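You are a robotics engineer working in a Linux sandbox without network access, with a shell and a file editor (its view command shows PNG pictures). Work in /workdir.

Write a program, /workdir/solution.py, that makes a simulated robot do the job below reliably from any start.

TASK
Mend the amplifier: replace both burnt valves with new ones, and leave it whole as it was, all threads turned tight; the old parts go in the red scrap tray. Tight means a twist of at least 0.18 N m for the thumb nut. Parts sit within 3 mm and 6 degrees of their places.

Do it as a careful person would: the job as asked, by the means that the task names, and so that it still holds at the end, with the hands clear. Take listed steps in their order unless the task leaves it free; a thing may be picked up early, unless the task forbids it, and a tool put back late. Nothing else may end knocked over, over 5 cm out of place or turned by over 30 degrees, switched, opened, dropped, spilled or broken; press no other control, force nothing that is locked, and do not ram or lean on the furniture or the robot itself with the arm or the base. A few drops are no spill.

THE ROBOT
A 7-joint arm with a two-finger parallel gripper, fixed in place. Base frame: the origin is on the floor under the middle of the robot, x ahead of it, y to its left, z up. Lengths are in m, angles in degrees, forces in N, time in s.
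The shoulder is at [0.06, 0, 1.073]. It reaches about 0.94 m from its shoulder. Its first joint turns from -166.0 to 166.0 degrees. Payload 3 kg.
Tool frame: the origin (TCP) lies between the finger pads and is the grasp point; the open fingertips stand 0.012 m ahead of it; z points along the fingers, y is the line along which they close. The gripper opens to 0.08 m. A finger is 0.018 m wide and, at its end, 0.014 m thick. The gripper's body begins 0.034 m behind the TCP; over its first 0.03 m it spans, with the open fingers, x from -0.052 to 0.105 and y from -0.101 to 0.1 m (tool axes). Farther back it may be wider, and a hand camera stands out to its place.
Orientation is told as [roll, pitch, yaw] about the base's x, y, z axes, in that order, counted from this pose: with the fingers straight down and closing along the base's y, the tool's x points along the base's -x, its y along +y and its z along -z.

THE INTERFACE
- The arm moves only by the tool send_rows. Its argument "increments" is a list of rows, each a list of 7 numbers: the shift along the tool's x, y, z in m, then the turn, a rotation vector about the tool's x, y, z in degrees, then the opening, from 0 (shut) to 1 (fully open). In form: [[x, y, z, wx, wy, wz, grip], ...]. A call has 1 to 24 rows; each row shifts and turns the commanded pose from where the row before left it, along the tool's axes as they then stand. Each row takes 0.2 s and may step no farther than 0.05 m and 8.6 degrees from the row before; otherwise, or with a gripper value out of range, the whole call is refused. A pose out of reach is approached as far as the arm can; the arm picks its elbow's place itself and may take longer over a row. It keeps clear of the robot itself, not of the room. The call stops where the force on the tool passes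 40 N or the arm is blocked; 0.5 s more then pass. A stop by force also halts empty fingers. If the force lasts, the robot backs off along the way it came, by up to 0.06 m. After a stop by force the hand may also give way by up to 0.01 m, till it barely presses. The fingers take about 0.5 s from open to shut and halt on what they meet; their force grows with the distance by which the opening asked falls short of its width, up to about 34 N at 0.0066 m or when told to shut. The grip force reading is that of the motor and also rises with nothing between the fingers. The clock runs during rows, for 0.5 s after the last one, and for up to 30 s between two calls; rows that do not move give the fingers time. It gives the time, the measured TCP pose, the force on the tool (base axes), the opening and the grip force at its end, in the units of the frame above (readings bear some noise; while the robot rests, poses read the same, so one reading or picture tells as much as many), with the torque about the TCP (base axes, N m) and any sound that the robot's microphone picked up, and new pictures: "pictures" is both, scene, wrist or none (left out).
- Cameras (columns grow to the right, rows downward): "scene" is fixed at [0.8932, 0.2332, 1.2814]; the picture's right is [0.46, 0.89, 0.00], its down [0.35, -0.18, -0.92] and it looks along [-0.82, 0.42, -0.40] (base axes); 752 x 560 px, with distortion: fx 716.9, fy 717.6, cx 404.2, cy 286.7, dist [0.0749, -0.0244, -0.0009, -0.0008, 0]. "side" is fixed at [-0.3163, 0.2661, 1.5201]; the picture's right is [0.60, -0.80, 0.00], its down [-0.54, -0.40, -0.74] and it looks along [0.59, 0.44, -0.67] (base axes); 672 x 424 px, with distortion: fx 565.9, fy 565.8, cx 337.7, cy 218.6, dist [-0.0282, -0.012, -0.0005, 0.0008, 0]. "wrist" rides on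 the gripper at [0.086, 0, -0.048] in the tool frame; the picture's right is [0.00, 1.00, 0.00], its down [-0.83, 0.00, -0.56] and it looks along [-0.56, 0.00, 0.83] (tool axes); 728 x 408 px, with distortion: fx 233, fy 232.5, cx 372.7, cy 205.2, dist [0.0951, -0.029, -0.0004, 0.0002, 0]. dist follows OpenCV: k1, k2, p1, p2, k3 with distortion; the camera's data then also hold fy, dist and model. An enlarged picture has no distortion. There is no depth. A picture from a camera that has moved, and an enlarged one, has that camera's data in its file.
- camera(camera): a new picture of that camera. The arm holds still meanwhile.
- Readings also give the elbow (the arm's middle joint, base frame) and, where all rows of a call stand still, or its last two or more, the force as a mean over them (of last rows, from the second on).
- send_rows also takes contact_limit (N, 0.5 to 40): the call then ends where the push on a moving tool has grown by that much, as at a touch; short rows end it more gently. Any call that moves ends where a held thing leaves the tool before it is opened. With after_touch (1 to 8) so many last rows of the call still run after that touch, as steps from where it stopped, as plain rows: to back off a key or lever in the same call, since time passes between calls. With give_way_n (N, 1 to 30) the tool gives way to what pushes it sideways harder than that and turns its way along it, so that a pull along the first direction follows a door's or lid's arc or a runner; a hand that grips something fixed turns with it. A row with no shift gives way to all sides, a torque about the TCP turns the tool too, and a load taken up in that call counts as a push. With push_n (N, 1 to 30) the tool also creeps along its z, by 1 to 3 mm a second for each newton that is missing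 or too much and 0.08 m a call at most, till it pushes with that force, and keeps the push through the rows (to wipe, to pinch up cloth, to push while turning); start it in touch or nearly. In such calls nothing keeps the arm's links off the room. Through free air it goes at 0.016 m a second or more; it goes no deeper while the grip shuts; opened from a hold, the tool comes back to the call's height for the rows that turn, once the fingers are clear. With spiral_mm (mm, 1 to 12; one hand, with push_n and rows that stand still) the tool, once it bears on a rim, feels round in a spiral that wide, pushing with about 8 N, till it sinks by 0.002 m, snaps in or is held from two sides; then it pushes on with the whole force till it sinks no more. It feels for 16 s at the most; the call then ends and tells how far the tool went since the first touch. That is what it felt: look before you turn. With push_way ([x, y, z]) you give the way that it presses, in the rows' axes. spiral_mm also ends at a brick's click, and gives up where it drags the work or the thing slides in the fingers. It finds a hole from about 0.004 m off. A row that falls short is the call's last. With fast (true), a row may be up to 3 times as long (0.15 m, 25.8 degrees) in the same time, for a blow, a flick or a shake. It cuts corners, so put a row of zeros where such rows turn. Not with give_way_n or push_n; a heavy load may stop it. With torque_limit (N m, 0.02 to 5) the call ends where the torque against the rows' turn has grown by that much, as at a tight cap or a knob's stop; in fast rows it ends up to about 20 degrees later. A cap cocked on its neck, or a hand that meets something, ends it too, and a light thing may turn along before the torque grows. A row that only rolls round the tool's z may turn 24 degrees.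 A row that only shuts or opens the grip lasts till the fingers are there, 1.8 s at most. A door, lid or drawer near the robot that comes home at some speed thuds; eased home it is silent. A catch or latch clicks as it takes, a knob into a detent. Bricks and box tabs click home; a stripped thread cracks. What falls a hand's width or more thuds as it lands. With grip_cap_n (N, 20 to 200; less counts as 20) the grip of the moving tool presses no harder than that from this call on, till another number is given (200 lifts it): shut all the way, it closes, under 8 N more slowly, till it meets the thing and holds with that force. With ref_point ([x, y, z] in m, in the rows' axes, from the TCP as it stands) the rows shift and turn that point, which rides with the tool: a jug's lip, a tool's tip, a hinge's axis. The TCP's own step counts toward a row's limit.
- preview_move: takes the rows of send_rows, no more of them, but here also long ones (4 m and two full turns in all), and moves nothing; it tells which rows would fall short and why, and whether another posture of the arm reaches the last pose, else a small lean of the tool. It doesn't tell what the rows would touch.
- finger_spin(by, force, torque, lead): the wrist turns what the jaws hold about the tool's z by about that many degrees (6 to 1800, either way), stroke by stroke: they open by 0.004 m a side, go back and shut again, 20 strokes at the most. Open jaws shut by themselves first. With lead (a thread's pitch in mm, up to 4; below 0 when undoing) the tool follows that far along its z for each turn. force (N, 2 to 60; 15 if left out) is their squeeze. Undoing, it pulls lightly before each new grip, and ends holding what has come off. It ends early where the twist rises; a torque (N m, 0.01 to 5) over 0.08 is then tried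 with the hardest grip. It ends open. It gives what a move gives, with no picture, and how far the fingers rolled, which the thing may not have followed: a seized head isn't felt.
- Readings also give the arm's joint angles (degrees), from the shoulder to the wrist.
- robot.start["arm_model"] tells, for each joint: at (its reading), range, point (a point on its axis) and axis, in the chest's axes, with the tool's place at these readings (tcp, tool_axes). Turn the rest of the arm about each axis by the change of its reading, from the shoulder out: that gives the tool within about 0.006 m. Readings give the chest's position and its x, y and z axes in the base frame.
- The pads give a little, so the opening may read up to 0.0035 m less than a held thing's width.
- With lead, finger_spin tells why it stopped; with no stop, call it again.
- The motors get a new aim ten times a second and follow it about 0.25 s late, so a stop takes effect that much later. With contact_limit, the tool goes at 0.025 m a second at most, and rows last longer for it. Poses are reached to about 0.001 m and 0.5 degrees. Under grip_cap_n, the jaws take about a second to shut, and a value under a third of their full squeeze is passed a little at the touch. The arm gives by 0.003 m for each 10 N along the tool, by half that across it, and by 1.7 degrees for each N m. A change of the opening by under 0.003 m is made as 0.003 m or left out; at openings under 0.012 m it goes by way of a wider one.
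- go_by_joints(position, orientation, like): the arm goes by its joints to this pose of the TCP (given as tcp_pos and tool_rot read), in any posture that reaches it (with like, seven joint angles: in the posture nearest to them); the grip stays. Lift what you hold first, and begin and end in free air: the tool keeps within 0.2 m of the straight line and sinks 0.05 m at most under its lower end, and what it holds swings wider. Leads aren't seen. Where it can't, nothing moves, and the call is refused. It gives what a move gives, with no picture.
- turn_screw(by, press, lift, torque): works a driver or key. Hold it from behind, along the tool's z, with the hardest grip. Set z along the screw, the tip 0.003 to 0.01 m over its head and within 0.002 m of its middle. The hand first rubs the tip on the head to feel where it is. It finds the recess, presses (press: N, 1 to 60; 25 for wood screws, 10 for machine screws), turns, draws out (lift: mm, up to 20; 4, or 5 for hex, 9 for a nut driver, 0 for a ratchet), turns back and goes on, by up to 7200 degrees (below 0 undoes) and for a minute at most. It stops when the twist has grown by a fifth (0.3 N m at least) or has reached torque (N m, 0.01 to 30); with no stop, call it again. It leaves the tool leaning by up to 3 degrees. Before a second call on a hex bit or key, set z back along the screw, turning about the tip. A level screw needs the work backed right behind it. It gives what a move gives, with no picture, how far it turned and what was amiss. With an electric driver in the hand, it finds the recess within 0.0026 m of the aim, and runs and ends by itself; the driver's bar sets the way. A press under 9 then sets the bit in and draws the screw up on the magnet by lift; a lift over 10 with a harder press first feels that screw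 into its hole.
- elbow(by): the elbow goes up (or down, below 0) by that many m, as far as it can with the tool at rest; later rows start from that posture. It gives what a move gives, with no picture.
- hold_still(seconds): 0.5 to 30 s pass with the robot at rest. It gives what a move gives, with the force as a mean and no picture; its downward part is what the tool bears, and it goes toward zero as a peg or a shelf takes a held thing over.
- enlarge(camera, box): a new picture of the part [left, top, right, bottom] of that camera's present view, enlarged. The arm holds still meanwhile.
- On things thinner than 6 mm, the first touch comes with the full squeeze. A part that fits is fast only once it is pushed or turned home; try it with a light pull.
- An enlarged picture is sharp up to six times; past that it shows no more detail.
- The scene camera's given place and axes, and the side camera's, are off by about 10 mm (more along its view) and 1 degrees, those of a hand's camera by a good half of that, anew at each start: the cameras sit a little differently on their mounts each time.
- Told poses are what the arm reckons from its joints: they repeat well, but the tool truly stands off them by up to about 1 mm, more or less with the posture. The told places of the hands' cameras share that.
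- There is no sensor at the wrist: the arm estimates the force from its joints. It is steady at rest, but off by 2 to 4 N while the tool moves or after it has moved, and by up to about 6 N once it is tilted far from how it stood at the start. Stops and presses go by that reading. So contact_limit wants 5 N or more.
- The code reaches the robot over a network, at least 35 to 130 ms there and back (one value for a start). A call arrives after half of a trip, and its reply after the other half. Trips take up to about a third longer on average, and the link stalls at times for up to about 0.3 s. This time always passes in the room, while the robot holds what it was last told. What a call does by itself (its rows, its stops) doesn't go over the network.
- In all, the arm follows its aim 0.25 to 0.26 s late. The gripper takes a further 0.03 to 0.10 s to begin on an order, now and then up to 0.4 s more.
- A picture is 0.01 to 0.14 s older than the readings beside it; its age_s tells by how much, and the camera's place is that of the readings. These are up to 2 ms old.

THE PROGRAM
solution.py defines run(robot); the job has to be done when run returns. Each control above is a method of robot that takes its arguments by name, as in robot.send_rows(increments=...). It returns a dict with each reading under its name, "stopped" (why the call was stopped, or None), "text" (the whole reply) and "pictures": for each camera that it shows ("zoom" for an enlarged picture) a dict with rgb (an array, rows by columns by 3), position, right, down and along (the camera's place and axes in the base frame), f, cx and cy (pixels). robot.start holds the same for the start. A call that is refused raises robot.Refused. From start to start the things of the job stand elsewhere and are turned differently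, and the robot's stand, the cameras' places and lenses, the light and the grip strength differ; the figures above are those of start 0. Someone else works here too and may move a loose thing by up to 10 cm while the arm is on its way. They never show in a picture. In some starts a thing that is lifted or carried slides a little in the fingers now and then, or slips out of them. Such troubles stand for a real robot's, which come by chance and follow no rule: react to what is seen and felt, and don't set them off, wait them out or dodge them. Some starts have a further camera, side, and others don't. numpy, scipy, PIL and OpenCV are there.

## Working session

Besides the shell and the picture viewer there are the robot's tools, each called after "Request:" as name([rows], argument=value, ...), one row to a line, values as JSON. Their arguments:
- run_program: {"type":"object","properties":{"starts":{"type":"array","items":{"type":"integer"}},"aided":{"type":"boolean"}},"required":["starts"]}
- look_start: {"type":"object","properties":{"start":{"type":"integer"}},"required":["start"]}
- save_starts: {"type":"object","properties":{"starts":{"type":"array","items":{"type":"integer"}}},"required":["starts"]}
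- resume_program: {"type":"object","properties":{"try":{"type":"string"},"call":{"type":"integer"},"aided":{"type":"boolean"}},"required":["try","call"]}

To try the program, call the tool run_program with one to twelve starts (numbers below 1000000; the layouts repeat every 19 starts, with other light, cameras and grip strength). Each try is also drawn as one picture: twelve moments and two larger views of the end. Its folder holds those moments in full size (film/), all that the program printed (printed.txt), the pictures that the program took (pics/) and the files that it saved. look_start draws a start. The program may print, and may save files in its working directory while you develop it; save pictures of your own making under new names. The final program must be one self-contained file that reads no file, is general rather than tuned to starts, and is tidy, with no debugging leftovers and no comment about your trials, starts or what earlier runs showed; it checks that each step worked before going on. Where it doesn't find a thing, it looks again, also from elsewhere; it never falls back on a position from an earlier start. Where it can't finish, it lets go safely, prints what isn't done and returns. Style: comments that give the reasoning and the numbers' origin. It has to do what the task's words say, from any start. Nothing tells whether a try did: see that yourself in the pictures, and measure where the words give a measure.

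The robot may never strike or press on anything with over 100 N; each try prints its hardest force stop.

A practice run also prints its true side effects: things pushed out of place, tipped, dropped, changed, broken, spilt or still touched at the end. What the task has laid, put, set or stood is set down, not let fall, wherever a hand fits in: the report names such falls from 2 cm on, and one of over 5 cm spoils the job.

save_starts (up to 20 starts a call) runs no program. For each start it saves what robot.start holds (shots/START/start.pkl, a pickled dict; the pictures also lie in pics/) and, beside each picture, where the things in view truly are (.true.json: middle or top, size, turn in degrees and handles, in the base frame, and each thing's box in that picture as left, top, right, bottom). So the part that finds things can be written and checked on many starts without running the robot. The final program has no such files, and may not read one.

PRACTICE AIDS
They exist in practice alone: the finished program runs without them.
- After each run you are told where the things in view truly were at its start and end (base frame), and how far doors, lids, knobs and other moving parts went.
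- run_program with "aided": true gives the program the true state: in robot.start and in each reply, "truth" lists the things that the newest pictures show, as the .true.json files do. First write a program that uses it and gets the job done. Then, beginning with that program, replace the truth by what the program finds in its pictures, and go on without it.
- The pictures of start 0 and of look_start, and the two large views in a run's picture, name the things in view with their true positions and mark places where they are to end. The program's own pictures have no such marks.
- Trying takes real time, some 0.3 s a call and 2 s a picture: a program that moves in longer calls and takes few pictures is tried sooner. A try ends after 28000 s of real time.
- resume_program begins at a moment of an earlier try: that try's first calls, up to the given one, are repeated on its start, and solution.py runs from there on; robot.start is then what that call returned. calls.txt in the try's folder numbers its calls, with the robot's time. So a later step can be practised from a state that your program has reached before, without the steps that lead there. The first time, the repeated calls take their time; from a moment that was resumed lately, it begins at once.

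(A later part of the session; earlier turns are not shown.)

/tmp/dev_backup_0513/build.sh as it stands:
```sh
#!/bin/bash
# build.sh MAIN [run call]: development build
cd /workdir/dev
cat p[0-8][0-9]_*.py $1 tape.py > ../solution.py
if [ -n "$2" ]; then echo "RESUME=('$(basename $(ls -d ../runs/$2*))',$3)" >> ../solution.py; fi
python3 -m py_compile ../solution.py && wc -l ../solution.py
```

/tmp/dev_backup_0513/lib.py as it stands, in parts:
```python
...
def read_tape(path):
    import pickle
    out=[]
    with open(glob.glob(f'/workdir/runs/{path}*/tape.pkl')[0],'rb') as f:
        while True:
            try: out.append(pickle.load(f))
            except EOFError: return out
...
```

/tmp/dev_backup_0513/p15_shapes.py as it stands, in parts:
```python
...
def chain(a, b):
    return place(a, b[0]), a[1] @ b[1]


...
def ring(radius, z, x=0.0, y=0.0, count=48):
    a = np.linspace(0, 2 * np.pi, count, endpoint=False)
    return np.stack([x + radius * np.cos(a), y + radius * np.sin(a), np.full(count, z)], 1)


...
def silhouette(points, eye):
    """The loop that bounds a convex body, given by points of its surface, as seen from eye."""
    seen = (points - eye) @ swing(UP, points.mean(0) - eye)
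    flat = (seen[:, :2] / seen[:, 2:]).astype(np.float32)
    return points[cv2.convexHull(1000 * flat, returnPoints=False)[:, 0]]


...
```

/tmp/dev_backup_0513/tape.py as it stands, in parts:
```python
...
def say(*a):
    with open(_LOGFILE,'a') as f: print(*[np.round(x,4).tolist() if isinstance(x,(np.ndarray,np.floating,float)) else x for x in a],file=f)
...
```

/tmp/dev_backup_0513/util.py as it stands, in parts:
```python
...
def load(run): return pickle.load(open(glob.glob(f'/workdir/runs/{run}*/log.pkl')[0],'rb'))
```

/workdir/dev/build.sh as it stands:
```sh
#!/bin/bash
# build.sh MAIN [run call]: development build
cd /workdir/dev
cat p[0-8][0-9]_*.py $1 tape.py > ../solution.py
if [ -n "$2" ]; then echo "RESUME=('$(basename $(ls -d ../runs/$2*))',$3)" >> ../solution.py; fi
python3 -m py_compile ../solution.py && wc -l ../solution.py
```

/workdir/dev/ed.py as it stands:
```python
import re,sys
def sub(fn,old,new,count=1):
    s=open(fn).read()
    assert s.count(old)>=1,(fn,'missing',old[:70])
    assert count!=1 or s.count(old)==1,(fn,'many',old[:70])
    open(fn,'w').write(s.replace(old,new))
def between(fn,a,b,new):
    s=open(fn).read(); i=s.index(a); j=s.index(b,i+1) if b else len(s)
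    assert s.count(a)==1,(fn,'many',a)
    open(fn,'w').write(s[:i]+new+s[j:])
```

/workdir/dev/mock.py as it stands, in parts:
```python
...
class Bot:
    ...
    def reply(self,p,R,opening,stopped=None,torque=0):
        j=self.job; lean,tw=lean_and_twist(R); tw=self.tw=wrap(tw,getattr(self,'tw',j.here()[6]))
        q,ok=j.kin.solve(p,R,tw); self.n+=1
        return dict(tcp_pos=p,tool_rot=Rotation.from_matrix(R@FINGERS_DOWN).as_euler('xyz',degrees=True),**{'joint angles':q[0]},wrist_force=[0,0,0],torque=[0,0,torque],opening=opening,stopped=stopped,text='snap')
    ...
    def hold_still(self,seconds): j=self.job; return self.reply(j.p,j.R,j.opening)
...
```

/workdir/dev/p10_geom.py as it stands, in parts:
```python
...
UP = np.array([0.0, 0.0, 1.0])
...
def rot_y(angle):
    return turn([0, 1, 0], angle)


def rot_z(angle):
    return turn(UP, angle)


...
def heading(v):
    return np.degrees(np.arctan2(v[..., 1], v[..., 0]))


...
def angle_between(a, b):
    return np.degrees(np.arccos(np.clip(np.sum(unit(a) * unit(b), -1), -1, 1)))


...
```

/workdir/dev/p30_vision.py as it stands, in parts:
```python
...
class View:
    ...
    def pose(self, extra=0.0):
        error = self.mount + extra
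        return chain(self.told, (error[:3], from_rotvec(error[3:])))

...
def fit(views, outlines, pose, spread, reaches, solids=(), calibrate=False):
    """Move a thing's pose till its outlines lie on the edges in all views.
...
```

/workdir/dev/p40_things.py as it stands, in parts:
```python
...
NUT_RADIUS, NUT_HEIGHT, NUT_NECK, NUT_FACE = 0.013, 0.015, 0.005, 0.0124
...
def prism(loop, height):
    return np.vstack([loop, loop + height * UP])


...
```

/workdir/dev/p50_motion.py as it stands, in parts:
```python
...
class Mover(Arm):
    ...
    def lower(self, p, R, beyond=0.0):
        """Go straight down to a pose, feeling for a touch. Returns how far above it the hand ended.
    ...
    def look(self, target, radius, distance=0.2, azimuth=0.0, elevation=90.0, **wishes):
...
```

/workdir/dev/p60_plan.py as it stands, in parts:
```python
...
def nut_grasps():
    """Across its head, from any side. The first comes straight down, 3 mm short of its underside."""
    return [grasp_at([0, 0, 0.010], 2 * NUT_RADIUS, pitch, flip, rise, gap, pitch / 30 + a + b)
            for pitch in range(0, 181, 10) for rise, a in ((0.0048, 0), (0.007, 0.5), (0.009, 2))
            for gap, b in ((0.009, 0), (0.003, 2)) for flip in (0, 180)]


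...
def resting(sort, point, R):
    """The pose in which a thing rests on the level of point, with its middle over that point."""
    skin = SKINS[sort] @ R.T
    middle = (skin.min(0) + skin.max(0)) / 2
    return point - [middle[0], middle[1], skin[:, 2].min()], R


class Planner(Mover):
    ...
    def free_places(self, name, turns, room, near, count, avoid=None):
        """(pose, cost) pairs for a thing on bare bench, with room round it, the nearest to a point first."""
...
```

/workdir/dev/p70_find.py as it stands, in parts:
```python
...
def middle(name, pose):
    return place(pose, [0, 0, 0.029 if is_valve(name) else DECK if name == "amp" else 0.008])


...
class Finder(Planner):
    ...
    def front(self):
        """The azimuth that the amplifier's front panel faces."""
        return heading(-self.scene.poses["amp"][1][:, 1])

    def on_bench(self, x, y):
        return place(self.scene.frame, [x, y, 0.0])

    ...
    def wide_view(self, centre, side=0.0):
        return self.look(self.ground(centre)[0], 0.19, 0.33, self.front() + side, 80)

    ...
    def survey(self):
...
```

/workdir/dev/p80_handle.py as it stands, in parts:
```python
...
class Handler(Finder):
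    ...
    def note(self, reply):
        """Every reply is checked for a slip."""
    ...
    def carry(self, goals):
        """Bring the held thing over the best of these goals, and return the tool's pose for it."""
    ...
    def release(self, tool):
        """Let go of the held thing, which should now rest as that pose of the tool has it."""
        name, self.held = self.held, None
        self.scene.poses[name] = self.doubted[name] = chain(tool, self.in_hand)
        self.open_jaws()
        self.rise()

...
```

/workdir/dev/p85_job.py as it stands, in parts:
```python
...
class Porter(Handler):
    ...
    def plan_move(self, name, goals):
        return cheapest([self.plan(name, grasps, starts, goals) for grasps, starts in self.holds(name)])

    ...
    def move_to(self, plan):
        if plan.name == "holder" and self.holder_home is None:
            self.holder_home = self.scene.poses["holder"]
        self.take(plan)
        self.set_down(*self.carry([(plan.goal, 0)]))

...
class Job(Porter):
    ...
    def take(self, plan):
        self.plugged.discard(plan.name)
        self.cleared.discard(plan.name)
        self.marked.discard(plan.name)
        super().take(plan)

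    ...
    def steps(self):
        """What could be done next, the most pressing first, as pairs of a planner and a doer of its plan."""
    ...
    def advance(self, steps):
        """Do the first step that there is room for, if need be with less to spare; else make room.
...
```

Request:
run_program(starts=[8,5], aided=true)

```text
start 8: the program ran to its end; ended at 1140 s after 422 calls; force stops 0; side effects: none; picture: runs/026_start8/film.png
truly, at the start (base frame, m): retainer bar middle [0.492, 0.548, 0.874], turned -45.0 degrees; power valve middle [0.735, 0.332, 0.755], turned 45.0 degrees; power valve middle [0.807, 0.353, 0.755], turned -171.0 degrees; thumb nut middle [0.491, 0.548, 0.885], turned -45.0 degrees; burnt valve middle [0.465, 0.575, 0.829], turned -45.0 degrees; burnt valve middle [0.518, 0.521, 0.829], turned -45.0 degrees; red scrap tray top [0.614, 0.275, 0.744], turned 129.0 degrees
truly, at the end (base frame, m): retainer bar middle [0.491, 0.548, 0.874], turned -45.0 degrees; power valve middle [0.518, 0.521, 0.829], turned -45.0 degrees; power valve middle [0.464, 0.575, 0.829], turned -45.0 degrees; thumb nut middle [0.491, 0.548, 0.885], turned -126.0 degrees; burnt valve middle [0.636, 0.24, 0.76], turned -53.0 degrees; burnt valve middle [0.589, 0.308, 0.76], turned -4.0 degrees; red scrap tray top [0.613, 0.274, 0.744], turned 129.0 degrees; scrap tray middle [0.613, 0.274, 0.756], turned -51.0 degrees; switch washer middle [0.689, 0.154, 0.756], turned -47.0 degrees; small pickup ring middle [0.758, 0.156, 0.757], turned 43.0 degrees; switch nut middle [0.725, 0.117, 0.758], turned -47.0 degrees; valve holder middle [0.719, 0.415, 0.752], turned -46.0 degrees; large pickup ring middle [0.807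, 0.203, 0.757], turned 43.0 degrees; parts board middle [0.816, 0.211, 0.749], turned -47.0 degrees; switch tip middle [0.755, 0.085, 0.756], turned -47.0 degrees; bridge pickup middle [0.858, 0.251, 0.761], turned 43.0 degrees
nut: it slipped out of the fingers
new 0: it slipped out of the fingers
new 0: it slipped out of the fingers
new 0: it slipped out of the fingers
new 0: it slipped out of the fingers
new 1: it slipped out of the fingers
new 1: it slipped out of the fingers
The amplifier is mended.

start 5: the program ran to its end; ended at 788 s after 316 calls; force stops 0; side effects: amp bar on the floor; picture: runs/026_start5/film.png
truly, at the start (base frame, m): retainer bar middle [0.103, 0.654, 0.874], turned -45.0 degrees; power valve middle [0.431, 0.473, 0.755], turned -153.0 degrees; power valve middle [0.38, 0.535, 0.755], turned -4.0 degrees; thumb nut middle [0.103, 0.654, 0.885], turned -45.0 degrees; burnt valve middle [0.076, 0.681, 0.829], turned -45.0 degrees; burnt valve middle [0.129, 0.627, 0.829], turned -45.0 degrees; red scrap tray top [0.217, 0.366, 0.744], turned 140.0 degrees; scrap tray middle [0.217, 0.366, 0.756], turned -40.0 degrees
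truly, at the end (base frame, m): retainer bar middle [-0.165, 0.358, 0.004], turned -165.0 degrees; power valve middle [0.076, 0.681, 0.829], turned -45.0 degrees; power valve middle [0.129, 0.627, 0.829], turned -46.0 degrees; thumb nut middle [-0.011, 0.604, 0.747], turned -140.0 degrees; burnt valve middle [0.18, 0.391, 0.76], turned -59.0 degrees; burnt valve middle [0.24, 0.346, 0.759], turned -31.0 degrees; red scrap tray top [0.217, 0.366, 0.744], turned 140.0 degrees; leaflet middle [0.351, 0.725, 0.882], turned -45.0 degrees; amplifier chassis middle [0.127, 0.679, 0.815], turned -45.0 degrees; valve holder middle [0.328, 0.498, 0.752], turned -46.0 degrees; scrap tray middle [0.217, 0.366, 0.756], turned -40.0 degrees
new 1: it slipped out of the fingers
new 0: it slipped out of the fingers
new 0: it slipped out of the fingers
bar: it slipped out of the fingers
Giving up: bar was not found.
Not done: the bar is not on; the nut is not back on tight
```

```bash
cd /workdir/dev; for r in 026_start8 026_start5; do echo == $r; ./lg $r | grep -E "DROPPED|MISHAP|GIVEUP|PLAN" | cut -c1-170; done; ./lg 026_start5 255 330 | cut -c1-200 | head -70
```

```text
== 026_start8
@45 PLAN nut 0.0718 [0.0,0.0,14.8] [0.0,0.0,-1.0] 26.0 goal [0.0,0.0,146.0]
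@57 MISHAP nut: it slipped out of the fingers
@65 PLAN bar 1.6385 [0.0,0.0,13.8] [0.0,0.0,-1.0] 32.0 goal [-60.1619,-144.403,8.0]
@80 PLAN old 0 3.9275 [0.0,0.0,44.0] [0.5,0.0,-0.866] 28.6 goal [319.1858,-112.4245,32.3887]
@94 PLAN old 1 4.312 [0.0,0.0,44.0] [0.5,0.0,-0.866] 28.6 goal [243.3295,-103.2463,32.0622]
@107 PLAN new 0 3.1381 [-2.0,0.0,49.0] [1.0,0.0,-0.0] 28.6 goal [105.0,-160.4997,15.6762]
@112 MISHAP new 0: it slipped out of the fingers
@121 PLAN new 0 3.1254 [-2.0,0.0,49.0] [1.0,0.0,-0.0] 28.6 goal [105.0,-160.4997,15.6762]
@128 DROPPED new 0 [121.6765,-165.1191,88.8313]
@128 MISHAP new 0: it slipped out of the fingers
@137 PLAN new 0 2.883 [-2.0,0.0,40.0] [1.0,0.0,-0.0] 28.6 goal [105.0,-160.4997,15.6762]
@153 PLAN new 0 4.687 [-1.8794,0.0,49.684] [0.9397,0.0,-0.342] 28.6 goal [287.7617,67.6692,53.0148]
@176 PLAN new 0 2.4492 [0.0,0.0,44.0] [0.1228,0.1228,-0.9848] 28.6 goal [-38.0,-0.0,89.0]
@183 DROPPED new 0 [269.7536,-0.1647,180.3313]
@183 MISHAP new 0: it slipped out of the fingers
@192 PLAN new 0 3.6749 [-1.9696,0.0,31.6527] [0.9848,0.0,0.1736] 28.6 goal [105.0,-160.4997,15.6762]
@209 PLAN new 0 4.6088 [-1.8794,0.0,49.684] [0.9397,0.0,-0.342] 28.6 goal [287.9651,67.7203,53.123]
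@233 PLAN new 0 2.7999 [0.0,0.0,44.0] [-0.1228,-0.1228,-0.9848] 28.6 goal [38.0,0.0,89.0]
@239 DROPPED new 0 [289.0972,67.1015,114.0313]
@239 MISHAP new 0: it slipped out of the fingers
@251 PLAN new 0 2.7996 [0.0,0.0,44.0] [-0.1228,-0.1228,-0.9848] 28.6 goal [38.0,0.0,89.0]
@271 PLAN new 1 6.4315 [-8.0,0.0,40.0] [1.0,0.0,-0.0] 28.6 goal [105.5216,-115.6957,15.6762]
@278 DROPPED new 1 [100.6325,-125.6897,129.1313]
@278 MISHAP new 1: it slipped out of the fingers
@287 PLAN new 1 6.31 [-4.6985,0.0,50.7101] [0.9397,0.0,-0.342] 28.6 goal [220.24,69.5934,53.1059]
@294 MISHAP new 1: it slipped out of the fingers
@303 PLAN nut 4.2549 [-1.2155,0.0,16.8937] [0.1736,0.0,-0.9848] 26.0 goal [-15.0,-100.0,8.0]
@318 PLAN new 1 3.7893 [-1.8794,0.0,40.684] [0.9397,0.0,-0.342] 28.6 goal [288.2188,67.8965,53.091]
@343 PLAN new 1 3.9241 [0.0,0.0,44.0] [0.171,0.2962,-0.9397] 28.6 goal [-38.0,-0.0,89.0]
@364 PLAN bar 0.8633 [0.0,0.0,13.8] [0.0,0.0,-1.0] 32.0 goal [0.0,0.0,138.0]
@383 PLAN nut 1.0758 [0.0,0.0,14.8] [0.0,0.0,-1.0] 26.0 goal [0.0,0.0,146.0]
== 026_start5
@45 PLAN nut 0.0007 [0.0,0.0,14.8] [0.0,0.0,-1.0] 26.0 goal [0.0,0.0,146.0]
@67 PLAN bar 1.2083 [0.0,0.0,13.8] [0.0,0.0,-1.0] 32.0 goal [-104.7865,-175.6766,8.0]
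@82 PLAN old 0 3.9803 [0.0,0.0,44.0] [0.5,0.0,-0.866] 28.6 goal [245.4272,-130.1304,32.5034]
@96 PLAN old 1 4.1703 [0.0,0.0,44.0] [0.5,0.0,-0.866] 28.6 goal [325.2696,-122.7427,32.0138]
@109 PLAN new 1 3.2403 [-2.0,0.0,10.0] [1.0,0.0,-0.0] 32.0 goal [90.0,-115.4997,15.6762]
@126 PLAN new 1 3.2358 [-4.6985,0.0,50.7101] [0.9397,0.0,-0.342] 28.6 goal [302.9493,48.1257,53.1354]
@134 DROPPED new 1 [183.8809,-57.4723,130.223]
@134 MISHAP new 1: it slipped out of the fingers
@143 PLAN new 1 9.3486 [-4.924,0.0,55.8682] [0.9848,0.0,-0.1736] 28.6 goal [302.9493,48.1257,53.1354]
@165 PLAN new 1 2.323 [0.0,0.0,44.0] [0.2418,0.2418,-0.9397] 28.6 goal [-38.0,0.0,89.0]
@185 PLAN new 0 6.0429 [-3.0,-5.3018,35.481] [1.0,-0.0,-0.0] 73.3559 goal [74.4845,-130.7002,15.6762]
@192 DROPPED new 0 [234.0628,49.1326,130.423]
@192 MISHAP new 0: it slipped out of the fingers
@207 PLAN new 0 11.3075 [-8.4383,9.3563,37.7722] [0.988,0.0419,-0.1487] 74.1202 goal [90.0,-115.4997,15.6762]
@225 PLAN new 0 3.0856 [-1.8794,0.0,49.684] [0.9397,0.0,-0.342] 28.6 goal [304.1015,48.3921,53.0446]
@251 PLAN new 0 2.8758 [0.0,0.0,44.0] [-0.1228,-0.1228,-0.9848] 28.6 goal [38.0,-0.0,89.0]
@258 DROPPED new 0 [304.0672,48.204,114.023]
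@258 MISHAP new 0: it slipped out of the fingers
@267 PLAN new 0 2.8756 [0.0,0.0,44.0] [-0.1228,-0.1228,-0.9848] 28.6 goal [38.0,-0.0,89.0]
@287 PLAN bar 0.8477 [0.0,0.0,13.8] [0.0,0.0,-1.0] 32.0 goal [0.0,0.0,138.0]
@294 DROPPED bar [0.3368,-0.5696,209.923]
@294 MISHAP bar: it slipped out of the fingers
@315 GIVEUP bar was not found Traceback (most recent call last):
@255 lower [0.2495,-0.3075,1.0613]
@258 DROPPED new 0 [304.0672,48.204,114.023]
@258 MISHAP new 0: it slipped out of the fingers
@263 examine new 0 0.7093 [304.6181,48.4416,52.9654] 179.1285
@265 mark 0.7407 -0.0034 0 120 [304.1389,48.8358,23.9172]
@267 mark 0.9365 0.7113 27 120 [304.6584,48.2967,23.9301]
@267 PLAN new 0 2.8756 [0.0,0.0,44.0] [-0.1228,-0.1228,-0.9848] 28.6 goal [38.0,-0.0,89.0]
@270 confirm new 0 0.7524 [0.2294,0.0367,-0.0339] -0.0
@271 lower [0.4115,0.1203,1.0268]
@276 confirm amp 0.877 [0.5162,0.195,0.1056] -0.1212
#277 send_r 23r contact=6.0 t727 [0.1293,0.6279,0.8468] [0,-10,90] F [2,1,1] Tz 0.1 o 0.0274 39 q [72,30,11,117,-10,24,0] stopped in row 21: TOUCH
@277 lower [-0.2117,0.5528,2.423]
#284 send_r 1r t733 [0.1296,0.6279,0.8455] [0,-10,90] F [0,-8,26] Tz 0.09 o 0.0274 39 q [72,30,11,117,-10,24,0]  heard: snap
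@284 pushed 0.014 [0.1296,0.6279,0.8455] [0.5,-7.8,25.5] True
@287 PLAN bar 0.8477 [0.0,0.0,13.8] [0.0,0.0,-1.0] 32.0 goal [0.0,0.0,138.0]
@289 confirm bar 0.9948 [0.0573,0.3856,0.2951] -0.1117
@290 lower [-0.4218,-0.259,0.4788]
#293 send_r 17r t753 [0.1026,0.6537,0.9508] [0,0,135] F [0,3,0] Tz -0.01 o 0.0376 0 q [67,27,22,101,-12,54,-41]  heard: thud
#294 send_r 1r t754 [0.1025,0.6536,0.9503] [0,0,135] F [0,2,0] Tz -0.01 o 0.0 31 q [67,27,22,101,-12,54,-41]  heard: thud,thud
@294 DROPPED bar [0.3368,-0.5696,209.923]
@294 MISHAP bar: it slipped out of the fingers
@299 examine bar 0.229 [0.1543,1.3816,137.9683] 0.8145
@301 spot bar 0.0001 [-89.6632,99.4304,8.0]
@301 spot bar 0.0001 [-69.6632,103.4304,8.0]
@301 spot bar 0.0001 [-113.6632,107.4304,8.0]
@303 spot bar 0.1622 [280.0,-154.0,12.0]
@303 spot bar 0.1443 [254.0,-160.0,12.0]
@303 spot bar 0.1439 [328.0,-146.0,12.0]
@305 spot bar 0.0567 [14.0,-34.0,62.0]
@305 spot bar 0.0564 [-14.0,-28.0,62.0]
@305 spot bar 0.0436 [144.0,-98.0,8.0]
@307 spot bar 0.0003 [-144.0,154.0,8.0]
@307 spot bar 0.0003 [-134.0,172.0,8.0]
@307 spot bar 0.0003 [-136.0,192.0,8.0]
@309 spot bar 0.0011 [-97.6632,135.4304,8.0]
@309 spot bar 0.001 [-73.6632,143.4304,8.0]
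@309 spot bar 0.0008 [-27.6632,143.4304,8.0]
@311 spot bar 0.1842 [200.0,-146.0,8.0]
@311 spot bar 0.1554 [170.0,-150.0,8.0]
@311 spot bar 0.1505 [244.0,-132.0,12.0]
@313 spot bar 0.0394 [-10.0,-28.0,62.0]
@313 spot bar 0.031 [-38.0,-4.0,62.0]
@313 spot bar 0.0005 [124.0,-210.0,8.0]
@315 spot bar 0.0156 [148.0,-70.0,8.0]
@315 spot bar 0.0014 [-34.0,-68.0,8.0]
@315 spot bar 0.0014 [-42.0,-42.0,8.0]
@315 GIVEUP bar was not found Traceback (most recent call last):
@315   File "solution.py",line 2299,in run
@315     job.mend()
@315     ~~~~~~~~^^
@315   File "solution.py",line 2269,in mend
@315     self.look_again()
@315     ~~~~~~~~~~~~~~~^^
@315   File "solution.py",line 2257,in look_again
@315     self.find_again(name,self.doubted[name])
@315     ~~~~~~~~~~~~~~~^^^^^^^^^^^^^^^^^^^^^^^^^^
@315   File "solution.py",line 1648,in find_again
@315     self.find(name,middle(name,last))
@315     ~~~~~~~~~^^^^^^^^^^^^^^^^^^^^^^^^^^
@315   File "solution.py",line 1639,in find
@315     raise GiveUp(f"{name} was not found")
@315 <run_path>.GiveUp: bar was not found
@315 
```

View /workdir/runs/026_start5/film.png

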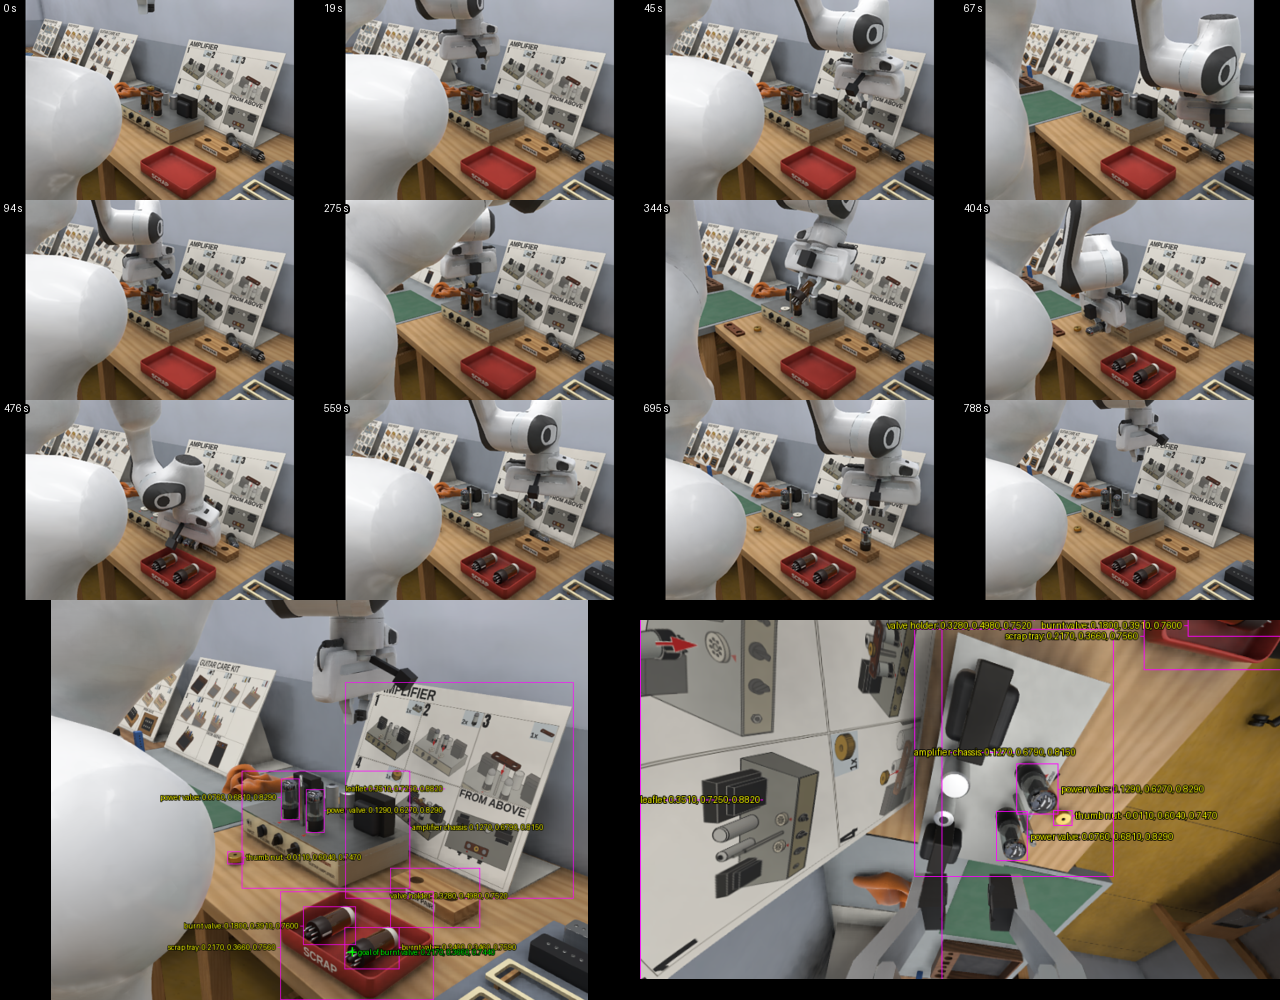

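```bash
cd /workdir/dev; ALL=1 ./lg 026_start5 45 68 | cut -c1-200; python3 - <<'E'
from lib import *
t=read_tape('026_start8')
for n in range(55,66):
    r=t[n][2]
    for x in r.get('truth') or []:
        if x['name']=='thumb nut': print(n,x)
E
W=420 C=3 ./pv 026_start8 $(ALL=1 ./lg 026_start8 57 65 | grep -E "enlarge|camera" | sed 's/^#\([0-9]*\).*/\1/')
```

```text
#45 enlarge wrist [205,108,483,264]
@45 examine new 1 0.7755 [359.7834,104.4362,15.4098] 172.1428
@45 PLAN nut 0.0007 [0.0,0.0,14.8] [0.0,0.0,-1.0] 26.0 goal [0.0,0.0,146.0]
#46 send_r 10r t89 [0.1026,0.6547,0.939] [0,0,135] F [1,1,-1] Tz 0.02 o 0.0442 0 q [85,27,1,101,0,52,-48] 
#47 enlarge wrist [280,181,466,285]
@47 confirm nut 0.8444 [-0.6359,0.2429,0.1631] 0.0
#48 send_r 20r contact=6.0 t94 [0.1027,0.6541,0.8927] [0,0,135] F [-1,0,0] Tz 0.16 o 0.0442 0 q [85,30,2,103,-1,46,-48] 
@48 lower [0.0348,-0.1408,-0.477]
#49 send_r 1r grip_ca=40.0 t94 [0.1028,0.6543,0.8929] [0,0,135] F [-1,1,0] Tz 0.13 o 0.0251 39 q [85,30,2,103,-1,46,-48] 
#50 finger force=20 by=-1800 torque=1.0 lead=-0.8 t158 [0.1027,0.6545,0.8948] [0,0,-54] F [0,0,0] Tz 0.06 o 0.0396 0 q [41,46,54,100,-44,57,-194]  fingers rolled: -890.0 strokes: 6
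@50 spin 1.6236
#51 send_r 1r t159 [0.1027,0.6545,0.8948] [0,0,-54] F [0,0,0] Tz 0.06 o 0.0251 39 q [41,46,54,100,-44,57,-194] 
#52 finger force=20 by=-1800 torque=1.0 lead=-0.8 t231 [0.1032,0.6537,0.8974] [0,0,-54] F [0,2,0] Tz -0.18 o 0.0396 0 q [38,49,58,100,-48,60,-192]  fingers rolled: -900.0 strokes: 6
@52 spin 4.2234
#53 send_r 1r t232 [0.1032,0.6537,0.8974] [0,0,-54] F [0,2,0] Tz -0.18 o 0.0251 39 q [38,49,58,100,-48,60,-192] 
#54 finger force=20 by=-1800 torque=1.0 lead=-0.8 t276 [0.1031,0.6541,0.9036] [0,0,-54] F [0,1,-3] Tz -0.18 o 0.0254 18 q [37,49,59,100,-48,60,-192] it has come off its thread and is still held finger
@54 spin 10.4231
#55 send_r 1r t276 [0.1031,0.6541,0.9034] [0,0,-54] F [0,1,-3] Tz -0.18 o 0.0251 38 q [37,49,59,100,-48,60,-192] 
#56 send_r 1r t277 [0.1031,0.6542,0.9118] [0,0,-54] F [1,2,-2] Tz -0.05 o 0.0251 38 q [37,48,60,100,-47,61,-192] 
#57 send_r 4r t278 [0.0473,0.5978,0.9119] [0,0,-54] F [-1,1,-2] Tz -0.06 o 0.0251 38 q [32,42,65,114,-46,56,-185] 
#58 send_r 24r t284 [0.009,0.6023,0.9203] [0,0,135] F [1,1,-1] Tz -0.1 o 0.0251 38 q [59,25,38,114,-21,47,-26] 
#59 send_r 17r t288 [-0.0108,0.6049,0.8006] [0,0,45] F [-2,1,-1] Tz 0.05 o 0.0251 38 q [78,36,19,113,-20,34,64] 
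#60 enlarge wrist [83,84,661,408]
#61 send_r 24r contact=6.0 t294 [-0.0109,0.6046,0.7549] [0,0,45] F [0,0,0] Tz 0.22 o 0.0251 38 q [80,42,16,111,-22,30,66] stopped in row 23: TOUCH
@61 lower [-0.3848,-0.2424,-0.277]
#62 send_r 1r t295 [-0.0109,0.6046,0.7549] [0,0,45] F [0,1,0] Tz 0.23 o 0.0442 0 q [80,42,16,111,-22,30,66] 
#63 send_r 4r t296 [-0.0107,0.6051,0.7996] [0,0,45] F [-1,2,-1] Tz -0.22 o 0.0442 0 q [78,36,18,113,-20,34,65] 
#64 send_r 2r t297 [0.0055,0.6208,0.8365] [0,0,45] F [-1,1,-3] Tz 0.07 o 0.0442 0 q [76,34,20,110,-18,39,62] 
#65 enlarge wrist [292,124,457,217]
#66 send_r 3r t299 [0.0333,0.5929,0.8231] [0,0,60] F [-2,2,0] Tz 0.07 o 0.0442 0 q [70,32,22,117,-20,35,46] 
#67 enlarge wrist [359,148,530,245]
@67 examine nut 0.5036 [-45.0743,-114.9644,8.0381] 90.0
@67 PLAN bar 1.2083 [0.0,0.0,13.8] [0.0,0.0,-1.0] 32.0 goal [-104.7865,-175.6766,8.0]
#68 send_r 13r t303 [0.1017,0.6549,0.9297] [0,0,135] F [-1,-1,-1] Tz -0.05 o 0.0482 0 q [54,33,37,101,-24,54,-34] 
55 {'name': 'thumb nut', 'centre': [0.491, 0.548, 0.896], 'size': [0.026, 0.026, 0.015], 'yaw': -116.0, 'tilt': 0, 'foot_top_z': [0.889, 0.904]}
56 {'name': 'thumb nut', 'centre': [0.491, 0.548, 0.903], 'size': [0.026, 0.026, 0.015], 'yaw': -116.0, 'tilt': 0, 'foot_top_z': [0.896, 0.911]}
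57 {'name': 'thumb nut', 'centre': [0.425, 0.433, 0.751], 'size': [0.026, 0.026, 0.015], 'yaw': 125.0, 'tilt': 56, 'foot_top_z': [0.733, 0.77]}
58 {'name': 'thumb nut', 'centre': [0.419, 0.426, 0.747], 'size': [0.026, 0.026, 0.015], 'yaw': 115.0, 'tilt': 0, 'foot_top_z': [0.74, 0.755]}
59 {'name': 'thumb nut', 'centre': [0.419, 0.426, 0.747], 'size': [0.026, 0.026, 0.015], 'yaw': 115.0, 'tilt': 0, 'foot_top_z': [0.74, 0.755]}
60 {'name': 'thumb nut', 'centre': [0.419, 0.426, 0.747], 'size': [0.026, 0.026, 0.015], 'yaw': 115.0, 'tilt': 0, 'foot_top_z': [0.74, 0.755]}
61 {'name': 'thumb nut', 'centre': [0.419, 0.426, 0.747], 'size': [0.026, 0.026, 0.015], 'yaw': 115.0, 'tilt': 0, 'foot_top_z': [0.74, 0.755]}
62 {'name': 'thumb nut', 'centre': [0.419, 0.426, 0.747], 'size': [0.026, 0.026, 0.015], 'yaw': 115.0, 'tilt': 0, 'foot_top_z': [0.74, 0.755]}
63 {'name': 'thumb nut', 'centre': [0.419, 0.426, 0.747], 'size': [0.026, 0.026, 0.015], 'yaw': 115.0, 'tilt': 0, 'foot_top_z': [0.74, 0.755]}
64 {'name': 'thumb nut', 'centre': [0.419, 0.426, 0.747], 'size': [0.026, 0.026, 0.015], 'yaw': 115.0, 'tilt': 0, 'foot_top_z': [0.74, 0.755]}
65 {'name': 'thumb nut', 'centre': [0.419, 0.426, 0.747], 'size': [0.026, 0.026, 0.015], 'yaw': 115.0, 'tilt': 0, 'foot_top_z': [0.74, 0.755]}
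```

View /workdir/pics/a.png

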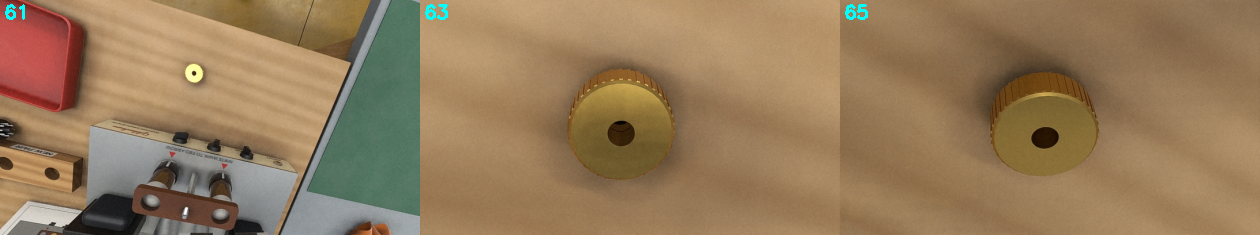

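```bash
cd /workdir/dev; cat > e11.py <<'E'
def _truth(self,name):
    return next((t for t in self.reply.get('truth') or [] if t['name']==name),None)
def _mend(self):
    self.survey()
    self.advance(self.steps())
    self.doubted.clear()
    self.confirm=lambda name: True
    yaws=self.front()+np.arange(0,360,30)
    for tilts in (((90,0),(105,3)),((180,0),(170,2),(160,5)),((90,0),(105,3)),((0,0),(10,2),(20,5))):
        goals=self.free_places("nut",[(rot_z(yaw)@rot_y(t),c) for yaw in yaws for t,c in tilts],0.02,self.on_bench(-0.05,-0.115),180)
        plan=self.plan_move("nut",goals)
        if plan is None: say('no plan'); return
        self.move_to(plan); self.doubted.clear()
        p,R=self.scene.poses['nut']; say('planned tilt',angle_between(R[:,2],UP),heading(R[:,2]),middle('nut',(p,R)))
        R=rot_z(heading(R[:,2]))@rot_y(tilts[0][0])
        self.wide_view(p); t=_truth(self,'thumb nut'); say('TRUTH',t)
        self.scene.poses['nut']=pose=resting('nut',np.array([*t['centre'][:2],self.scene.bench]),R)
        for side in ((self.front(),80),(self.front()+45,55),(self.front()-60,55),(self.front()+120,60)):
            self.look(middle('nut',pose),0.03,0.15,*side)
Job.mend=_mend
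E
./build.sh e11.py 026_start5 63
```

```text
2380 ../solution.py
```

Request:
resume_program(try="runs/026_start5", call=63, aided=true)

```text
start 5: the program ran to its end; ended at 296 s after 0 calls; force stops 0; side effects: none; picture: runs/027_start5/film.png
truly, at the start (base frame, m): retainer bar middle [0.103, 0.654, 0.874], turned -45.0 degrees; power valve middle [0.431, 0.473, 0.755], turned -153.0 degrees; power valve middle [0.38, 0.535, 0.755], turned -4.0 degrees; thumb nut middle [0.103, 0.654, 0.885], turned -45.0 degrees; burnt valve middle [0.076, 0.681, 0.829], turned -45.0 degrees; burnt valve middle [0.129, 0.627, 0.829], turned -45.0 degrees; red scrap tray top [0.217, 0.366, 0.744], turned 140.0 degrees; scrap tray middle [0.217, 0.366, 0.756], turned -40.0 degrees
truly, at the end (base frame, m): retainer bar middle [0.103, 0.654, 0.874], turned -45.0 degrees; power valve middle [0.431, 0.473, 0.755], turned -153.0 degrees; power valve middle [0.38, 0.535, 0.755], turned -4.0 degrees; thumb nut middle [-0.011, 0.604, 0.747], turned -140.0 degrees; burnt valve middle [0.076, 0.681, 0.829], turned -45.0 degrees; burnt valve middle [0.129, 0.627, 0.829], turned -45.0 degrees; red scrap tray top [0.217, 0.366, 0.744], turned 140.0 degrees; amplifier chassis middle [0.127, 0.679, 0.815], turned -45.0 degrees; scrap tray middle [0.217, 0.366, 0.756], turned -40.0 degrees; valve holder middle [0.327, 0.498, 0.752], turned -45.0 degrees; leaflet middle [0.351, 0.725, 0.882], turned -45.0 degrees; duster middle [-0.06, 0.996, 0.757], its own corners [[-0.149, 0.991, 0.741], [-0.115, 0.929, 0.75], [0.034, 1.062, 0.741], [-0.081, 1.078, 0.742]], 26% lying open
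The amplifier is mended.
```

```bash
cd /workdir/dev; ./lg 027_start5 60 | cut -c1-200
```

```text
#61 send_r 24r contact=6.0 t294 [-0.0109,0.6046,0.7549] [0,0,45] F [0,0,0] Tz 0.22 o 0.0251 38 q [80,42,16,111,-22,30,66] stopped in row 23: TOUCH
@61 lower [-0.3848,-0.2424,-0.277]
@63 no plan
@63 DONE
```

```bash
cd /workdir/dev; sed -i 's/for tilts in (((90,0),(105,3)),((180/for tilts in (((90,0),(75,3),(70,4)),((180/' e11.py; cat > t52.py <<'E'
from lib import *
for i in (5,8,0,2):
    P=pickle.load(open('/workdir/dev/layouts.pkl','rb'))[i]
    class R: start=pickle.load(open(f'/workdir/shots/{i}/start.pkl','rb'))
    m=Job(R); m.scene.poses=dict(P); amp=P['amp']; m.scene.frame=amp; m.scene.edge=-0.22
    yaws=m.front()+np.arange(0,360,30)
    for t0,tilts in ((0,((90,0),(75,3),(70,4))),(90,((180,0),(170,2),(160,5))),(180,((90,0),(105,3),(110,4))),(90,((0,0),(10,2),(20,5)))):
        m.scene.poses['nut']=resting('nut',m.on_bench(-0.05,-0.13),rot_z(m.front())@rot_y(t0))
        goals=m.free_places("nut",[(rot_z(yaw)@rot_y(t),c) for yaw in yaws for t,c in tilts],0.02,m.on_bench(-0.05,-0.115),180)
        t=time.time(); plan=m.plan_move('nut',goals)
        print(i,t0,len(goals),plan and (round(plan.cost,1),angle_between(plan.goal[1][:,2],UP).round(),(plan.grasp.pose[0]*1000).round(),angle_between(chain(plan.start,plan.grasp.pose)[1][:,2],-UP).round()),round(time.time()-t))
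E
python3 t52.py
```

```text
5 0 180 (np.float64(8.4), np.float64(70.0), array([-2.,  0., 17.]), np.float64(20.0)) 3
5 90 180 None 1
5 180 180 None 1
5 90 180 (np.float64(9.0), np.float64(20.0), array([-5.,  0., 14.]), np.float64(40.0)) 2
8 0 180 (np.float64(8.4), np.float64(70.0), array([-2.,  0., 17.]), np.float64(20.0)) 2
8 90 180 None 1
8 180 180 None 0
8 90 180 (np.float64(9.6), np.float64(20.0), array([-6.,  0., 14.]), np.float64(30.0)) 1
0 0 180 (np.float64(8.5), np.float64(70.0), array([-2.,  0., 17.]), np.float64(20.0)) 3
0 90 180 None 1
0 180 180 None 1
0 90 180 (np.float64(11.4), np.float64(20.0), array([-7.,  0., 12.]), np.float64(20.0)) 1
2 0 180 (np.float64(8.4), np.float64(70.0), array([-2.,  0., 17.]), np.float64(20.0)) 3
2 90 180 None 1
2 180 180 None 1
2 90 180 (np.float64(9.6), np.float64(20.0), array([-6.,  0., 14.]), np.float64(30.0)) 1
```

```bash
cd /workdir/dev; python3 - <<'E'
from ed import *
sub('p60_plan.py','((0.0048, 0), (0.007, 0.5), (0.009, 2))','((0.0048, 0), (0.007, 0.5), (0.009, 2), (0.011, 3))')
E
python3 t52.py | sed 's/np.float64//g'
```

```text
5 0 180 ((8.4), (70.0), array([-2.,  0., 17.]), (20.0)) 4
5 90 180 None 1
5 180 180 ((16.4), (110.0), array([-4.,  0., -0.]), (20.0)) 1
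5 90 180 ((9.0), (20.0), array([-5.,  0., 14.]), (40.0)) 2
8 0 180 ((8.4), (70.0), array([-2.,  0., 17.]), (20.0)) 4
8 90 180 None 1
8 180 180 ((16.5), (110.0), array([-4.,  0., -0.]), (20.0)) 1
8 90 180 ((9.6), (20.0), array([-6.,  0., 14.]), (30.0)) 2
0 0 180 ((8.5), (70.0), array([-2.,  0., 17.]), (20.0)) 4
0 90 180 None 1
0 180 180 ((16.5), (110.0), array([-4.,  0., -0.]), (20.0)) 1
0 90 180 ((11.4), (20.0), array([-7.,  0., 12.]), (20.0)) 1
2 0 180 ((8.4), (70.0), array([-2.,  0., 17.]), (20.0)) 4
2 90 180 None 1
2 180 180 ((16.5), (110.0), array([-4.,  0., -0.]), (20.0)) 1
2 90 180 ((9.6), (20.0), array([-6.,  0., 14.]), (30.0)) 2
```

```bash
cd /workdir/dev; sed -i 's/((180,0),(170,2),(160,5)),((90,0),(105,3))/((180,0),(150,2),(140,5)),((90,0),(105,3),(110,4))/' e11.py; ./build.sh e11.py 026_start5 63
```

```text
2380 ../solution.py
```

Request:
resume_program(try="runs/026_start5", call=63, aided=true)

```text
start 5: the program ran to its end; ended at 364 s after 21 calls; force stops 0; side effects: none; picture: runs/028_start5/film.png
truly, at the start (base frame, m): retainer bar middle [0.103, 0.654, 0.874], turned -45.0 degrees; power valve middle [0.431, 0.473, 0.755], turned -153.0 degrees; power valve middle [0.38, 0.535, 0.755], turned -4.0 degrees; thumb nut middle [0.103, 0.654, 0.885], turned -45.0 degrees; burnt valve middle [0.076, 0.681, 0.829], turned -45.0 degrees; burnt valve middle [0.129, 0.627, 0.829], turned -45.0 degrees; red scrap tray top [0.217, 0.366, 0.744], turned 140.0 degrees; scrap tray middle [0.217, 0.366, 0.756], turned -40.0 degrees
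truly, at the end (base frame, m): retainer bar middle [0.103, 0.654, 0.874], turned -45.0 degrees; power valve middle [0.431, 0.473, 0.755], turned -153.0 degrees; power valve middle [0.38, 0.535, 0.755], turned -4.0 degrees; thumb nut middle [0.001, 0.607, 0.747], turned -6.0 degrees; burnt valve middle [0.076, 0.681, 0.829], turned -45.0 degrees; burnt valve middle [0.129, 0.627, 0.829], turned -45.0 degrees; red scrap tray top [0.217, 0.366, 0.744], turned 140.0 degrees; amplifier chassis middle [0.127, 0.679, 0.815], turned -45.0 degrees; scrap tray middle [0.217, 0.366, 0.756], turned -40.0 degrees; valve holder middle [0.327, 0.498, 0.752], turned -45.0 degrees; leaflet middle [0.351, 0.725, 0.882], turned -45.0 degrees; duster middle [-0.06, 0.996, 0.757], its own corners [[-0.149, 0.991, 0.741], [-0.115, 0.929, 0.75], [0.034, 1.062, 0.741], [-0.081, 1.078, 0.742]], 26% lying open
The amplifier is mended.
```

```bash
cd /workdir/dev; ./lg 028_start5 63 | cut -c1-200; W=330 C=5 ./pv 028_start5 $(ALL=1 ./lg 028_start5 64 | grep -E "enlarge|camera" | sed 's/^#\([0-9]*\).*/\1/')
```

```text
@63 PLAN nut 8.4333 [-2.3941,0.0,16.5778] [0.342,0.0,-0.9397] 26.0 goal [-45.2349,-115.4069,14.9522]
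@65 lower [0.2141,-0.7701,0.6452]
#70 send_r 24r contact=6.0 t339 [-0.0183,0.6026,0.7583] [0,50,-165] F [0,-2,2] Tz 0.28 o 0.0234 39 q [102,46,8,103,-69,62,-36] stopped in row 22: TOUCH
@70 lower [-0.3343,-0.2531,-2.2127]
@72 planned tilt 70.0 -165.0502 [-0.011,0.6047,0.7553]
@75 TRUTH {'name': 'thumb nut','centre': [0.001,0.607,0.747],'size': [0.026,0.026,0.015],'yaw': -6.0,'tilt': 0,'foot_top_z': [0.74,0.755]}
@84 no plan
@84 DONE
```

View /workdir/pics/a.png

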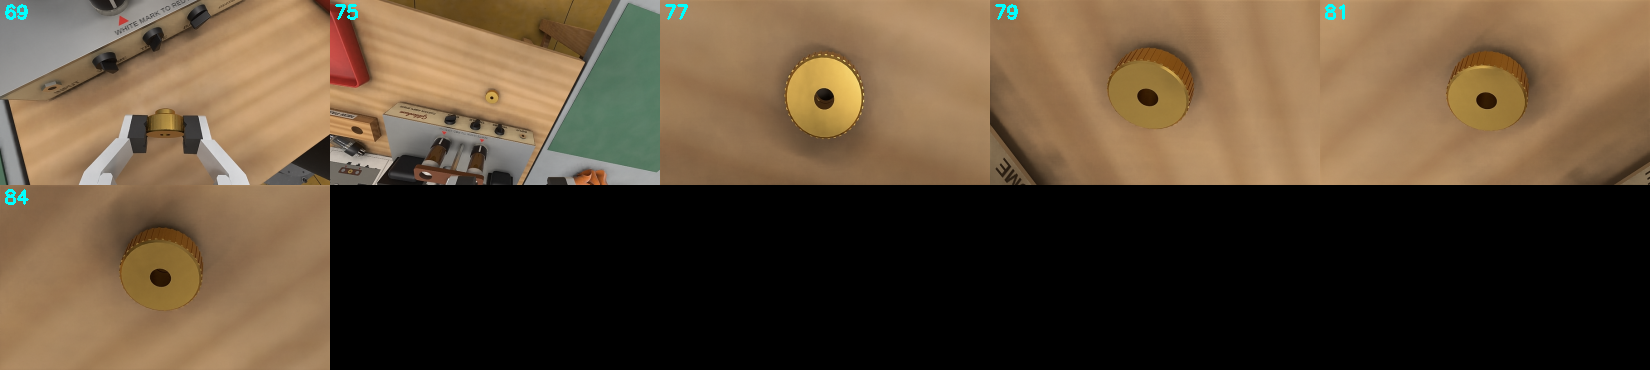

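```bash
cd /workdir/dev; cat > e11.py <<'E'
def _truth(self,name):
    return next((t for t in self.reply.get('truth') or [] if t['name']==name),None)
def _mend(self):
    self.survey()
    self.advance(self.steps())
    self.doubted.clear()
    self.confirm=lambda name: True
    yaws=self.front()+np.arange(0,360,30)
    for want,h in ((86,0.03),(150,0.04),(110,0.05),(90,0.04),(150,0.04)):
        R0=self.scene.poses['nut'][1]
        goals=[((self.on_bench(-0.05,-0.14)+h*UP,rot_z(yaw)@rot_y(want)),0) for yaw in yaws]
        plan=self.plan_move("nut",goals)
        if plan is None: say('no plan',want); continue
        self.take(plan); p,R=self.carry([(plan.goal,0)]); self.lower(p,R); self.release((p,R)); self.doubted.clear()
        self.note(self.robot.hold_still(seconds=2))
        self.wide_view(p); self.note(self.robot.hold_still(seconds=0.5)); t=_truth(self,'thumb nut'); say('TRUTH',t)
        R=rot_z(t['yaw'])@rot_y(t['tilt'])
        self.scene.poses['nut']=pose=resting('nut',np.array([*t['centre'][:2],self.scene.bench]),R)
        for side in ((self.front(),80),(self.front()+45,55),(self.front()-60,55),(self.front()+120,60)):
            view=self.look(middle('nut',pose),0.03,0.15,*side)
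        if 45<t['tilt']<135:
            best=None
            sil=lambda eye:[(silhouette(prism(ring(NUT_RADIUS,NUT_NECK),0.01),eye),None),(silhouette(prism(ring(0.008,0),0.005),eye),None,lambda p:p[:,2]<0.002)]
            views=[self.look(middle('nut',pose),0.03,0.15,self.front(),88),view]
            for yaw in range(0,360,20):
                q,s=fit(views,sil,resting('nut',np.array([*t['centre'][:2],self.scene.bench]),rot_z(yaw)@rot_y(90)),[0.002,0.002,0.0003,0.05,0.05,10],[0.003,0.0015,0.001])
                if best is None or s>best[0]: best=s,q
            self.scene.poses['nut']=best[1]; say('side',best[0],heading(best[1][1][:,2]))
Job.mend=_mend
E
./build.sh e11.py 026_start5 63
```

```text
2389 ../solution.py
```

Request:
resume_program(try="runs/026_start5", call=63, aided=true)

```text
start 5: the program ran to its end; ended at 547 s after 115 calls; force stops 0; side effects: none; picture: runs/029_start5/film.png
truly, at the start (base frame, m): retainer bar middle [0.103, 0.654, 0.874], turned -45.0 degrees; power valve middle [0.431, 0.473, 0.755], turned -153.0 degrees; power valve middle [0.38, 0.535, 0.755], turned -4.0 degrees; thumb nut middle [0.103, 0.654, 0.885], turned -45.0 degrees; burnt valve middle [0.076, 0.681, 0.829], turned -45.0 degrees; burnt valve middle [0.129, 0.627, 0.829], turned -45.0 degrees; red scrap tray top [0.217, 0.366, 0.744], turned 140.0 degrees; scrap tray middle [0.217, 0.366, 0.756], turned -40.0 degrees
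truly, at the end (base frame, m): retainer bar middle [0.103, 0.654, 0.874], turned -45.0 degrees; power valve middle [0.431, 0.473, 0.755], turned -153.0 degrees; power valve middle [0.38, 0.535, 0.755], turned -4.0 degrees; thumb nut middle [-0.046, 0.596, 0.747], turned 145.0 degrees; burnt valve middle [0.076, 0.681, 0.829], turned -45.0 degrees; burnt valve middle [0.129, 0.627, 0.829], turned -45.0 degrees; red scrap tray top [0.217, 0.366, 0.744], turned 140.0 degrees; amplifier chassis middle [0.127, 0.679, 0.815], turned -45.0 degrees; scrap tray middle [0.217, 0.366, 0.756], turned -40.0 degrees; duster middle [-0.06, 0.996, 0.757], its own corners [[-0.149, 0.991, 0.741], [-0.115, 0.929, 0.75], [0.034, 1.062, 0.741], [-0.081, 1.078, 0.742]], 26% lying open; valve holder middle [0.327, 0.498, 0.752], turned -45.0 degrees; leaflet middle [0.351, 0.725, 0.882], turned -45.0 degrees
The amplifier is mended.
```

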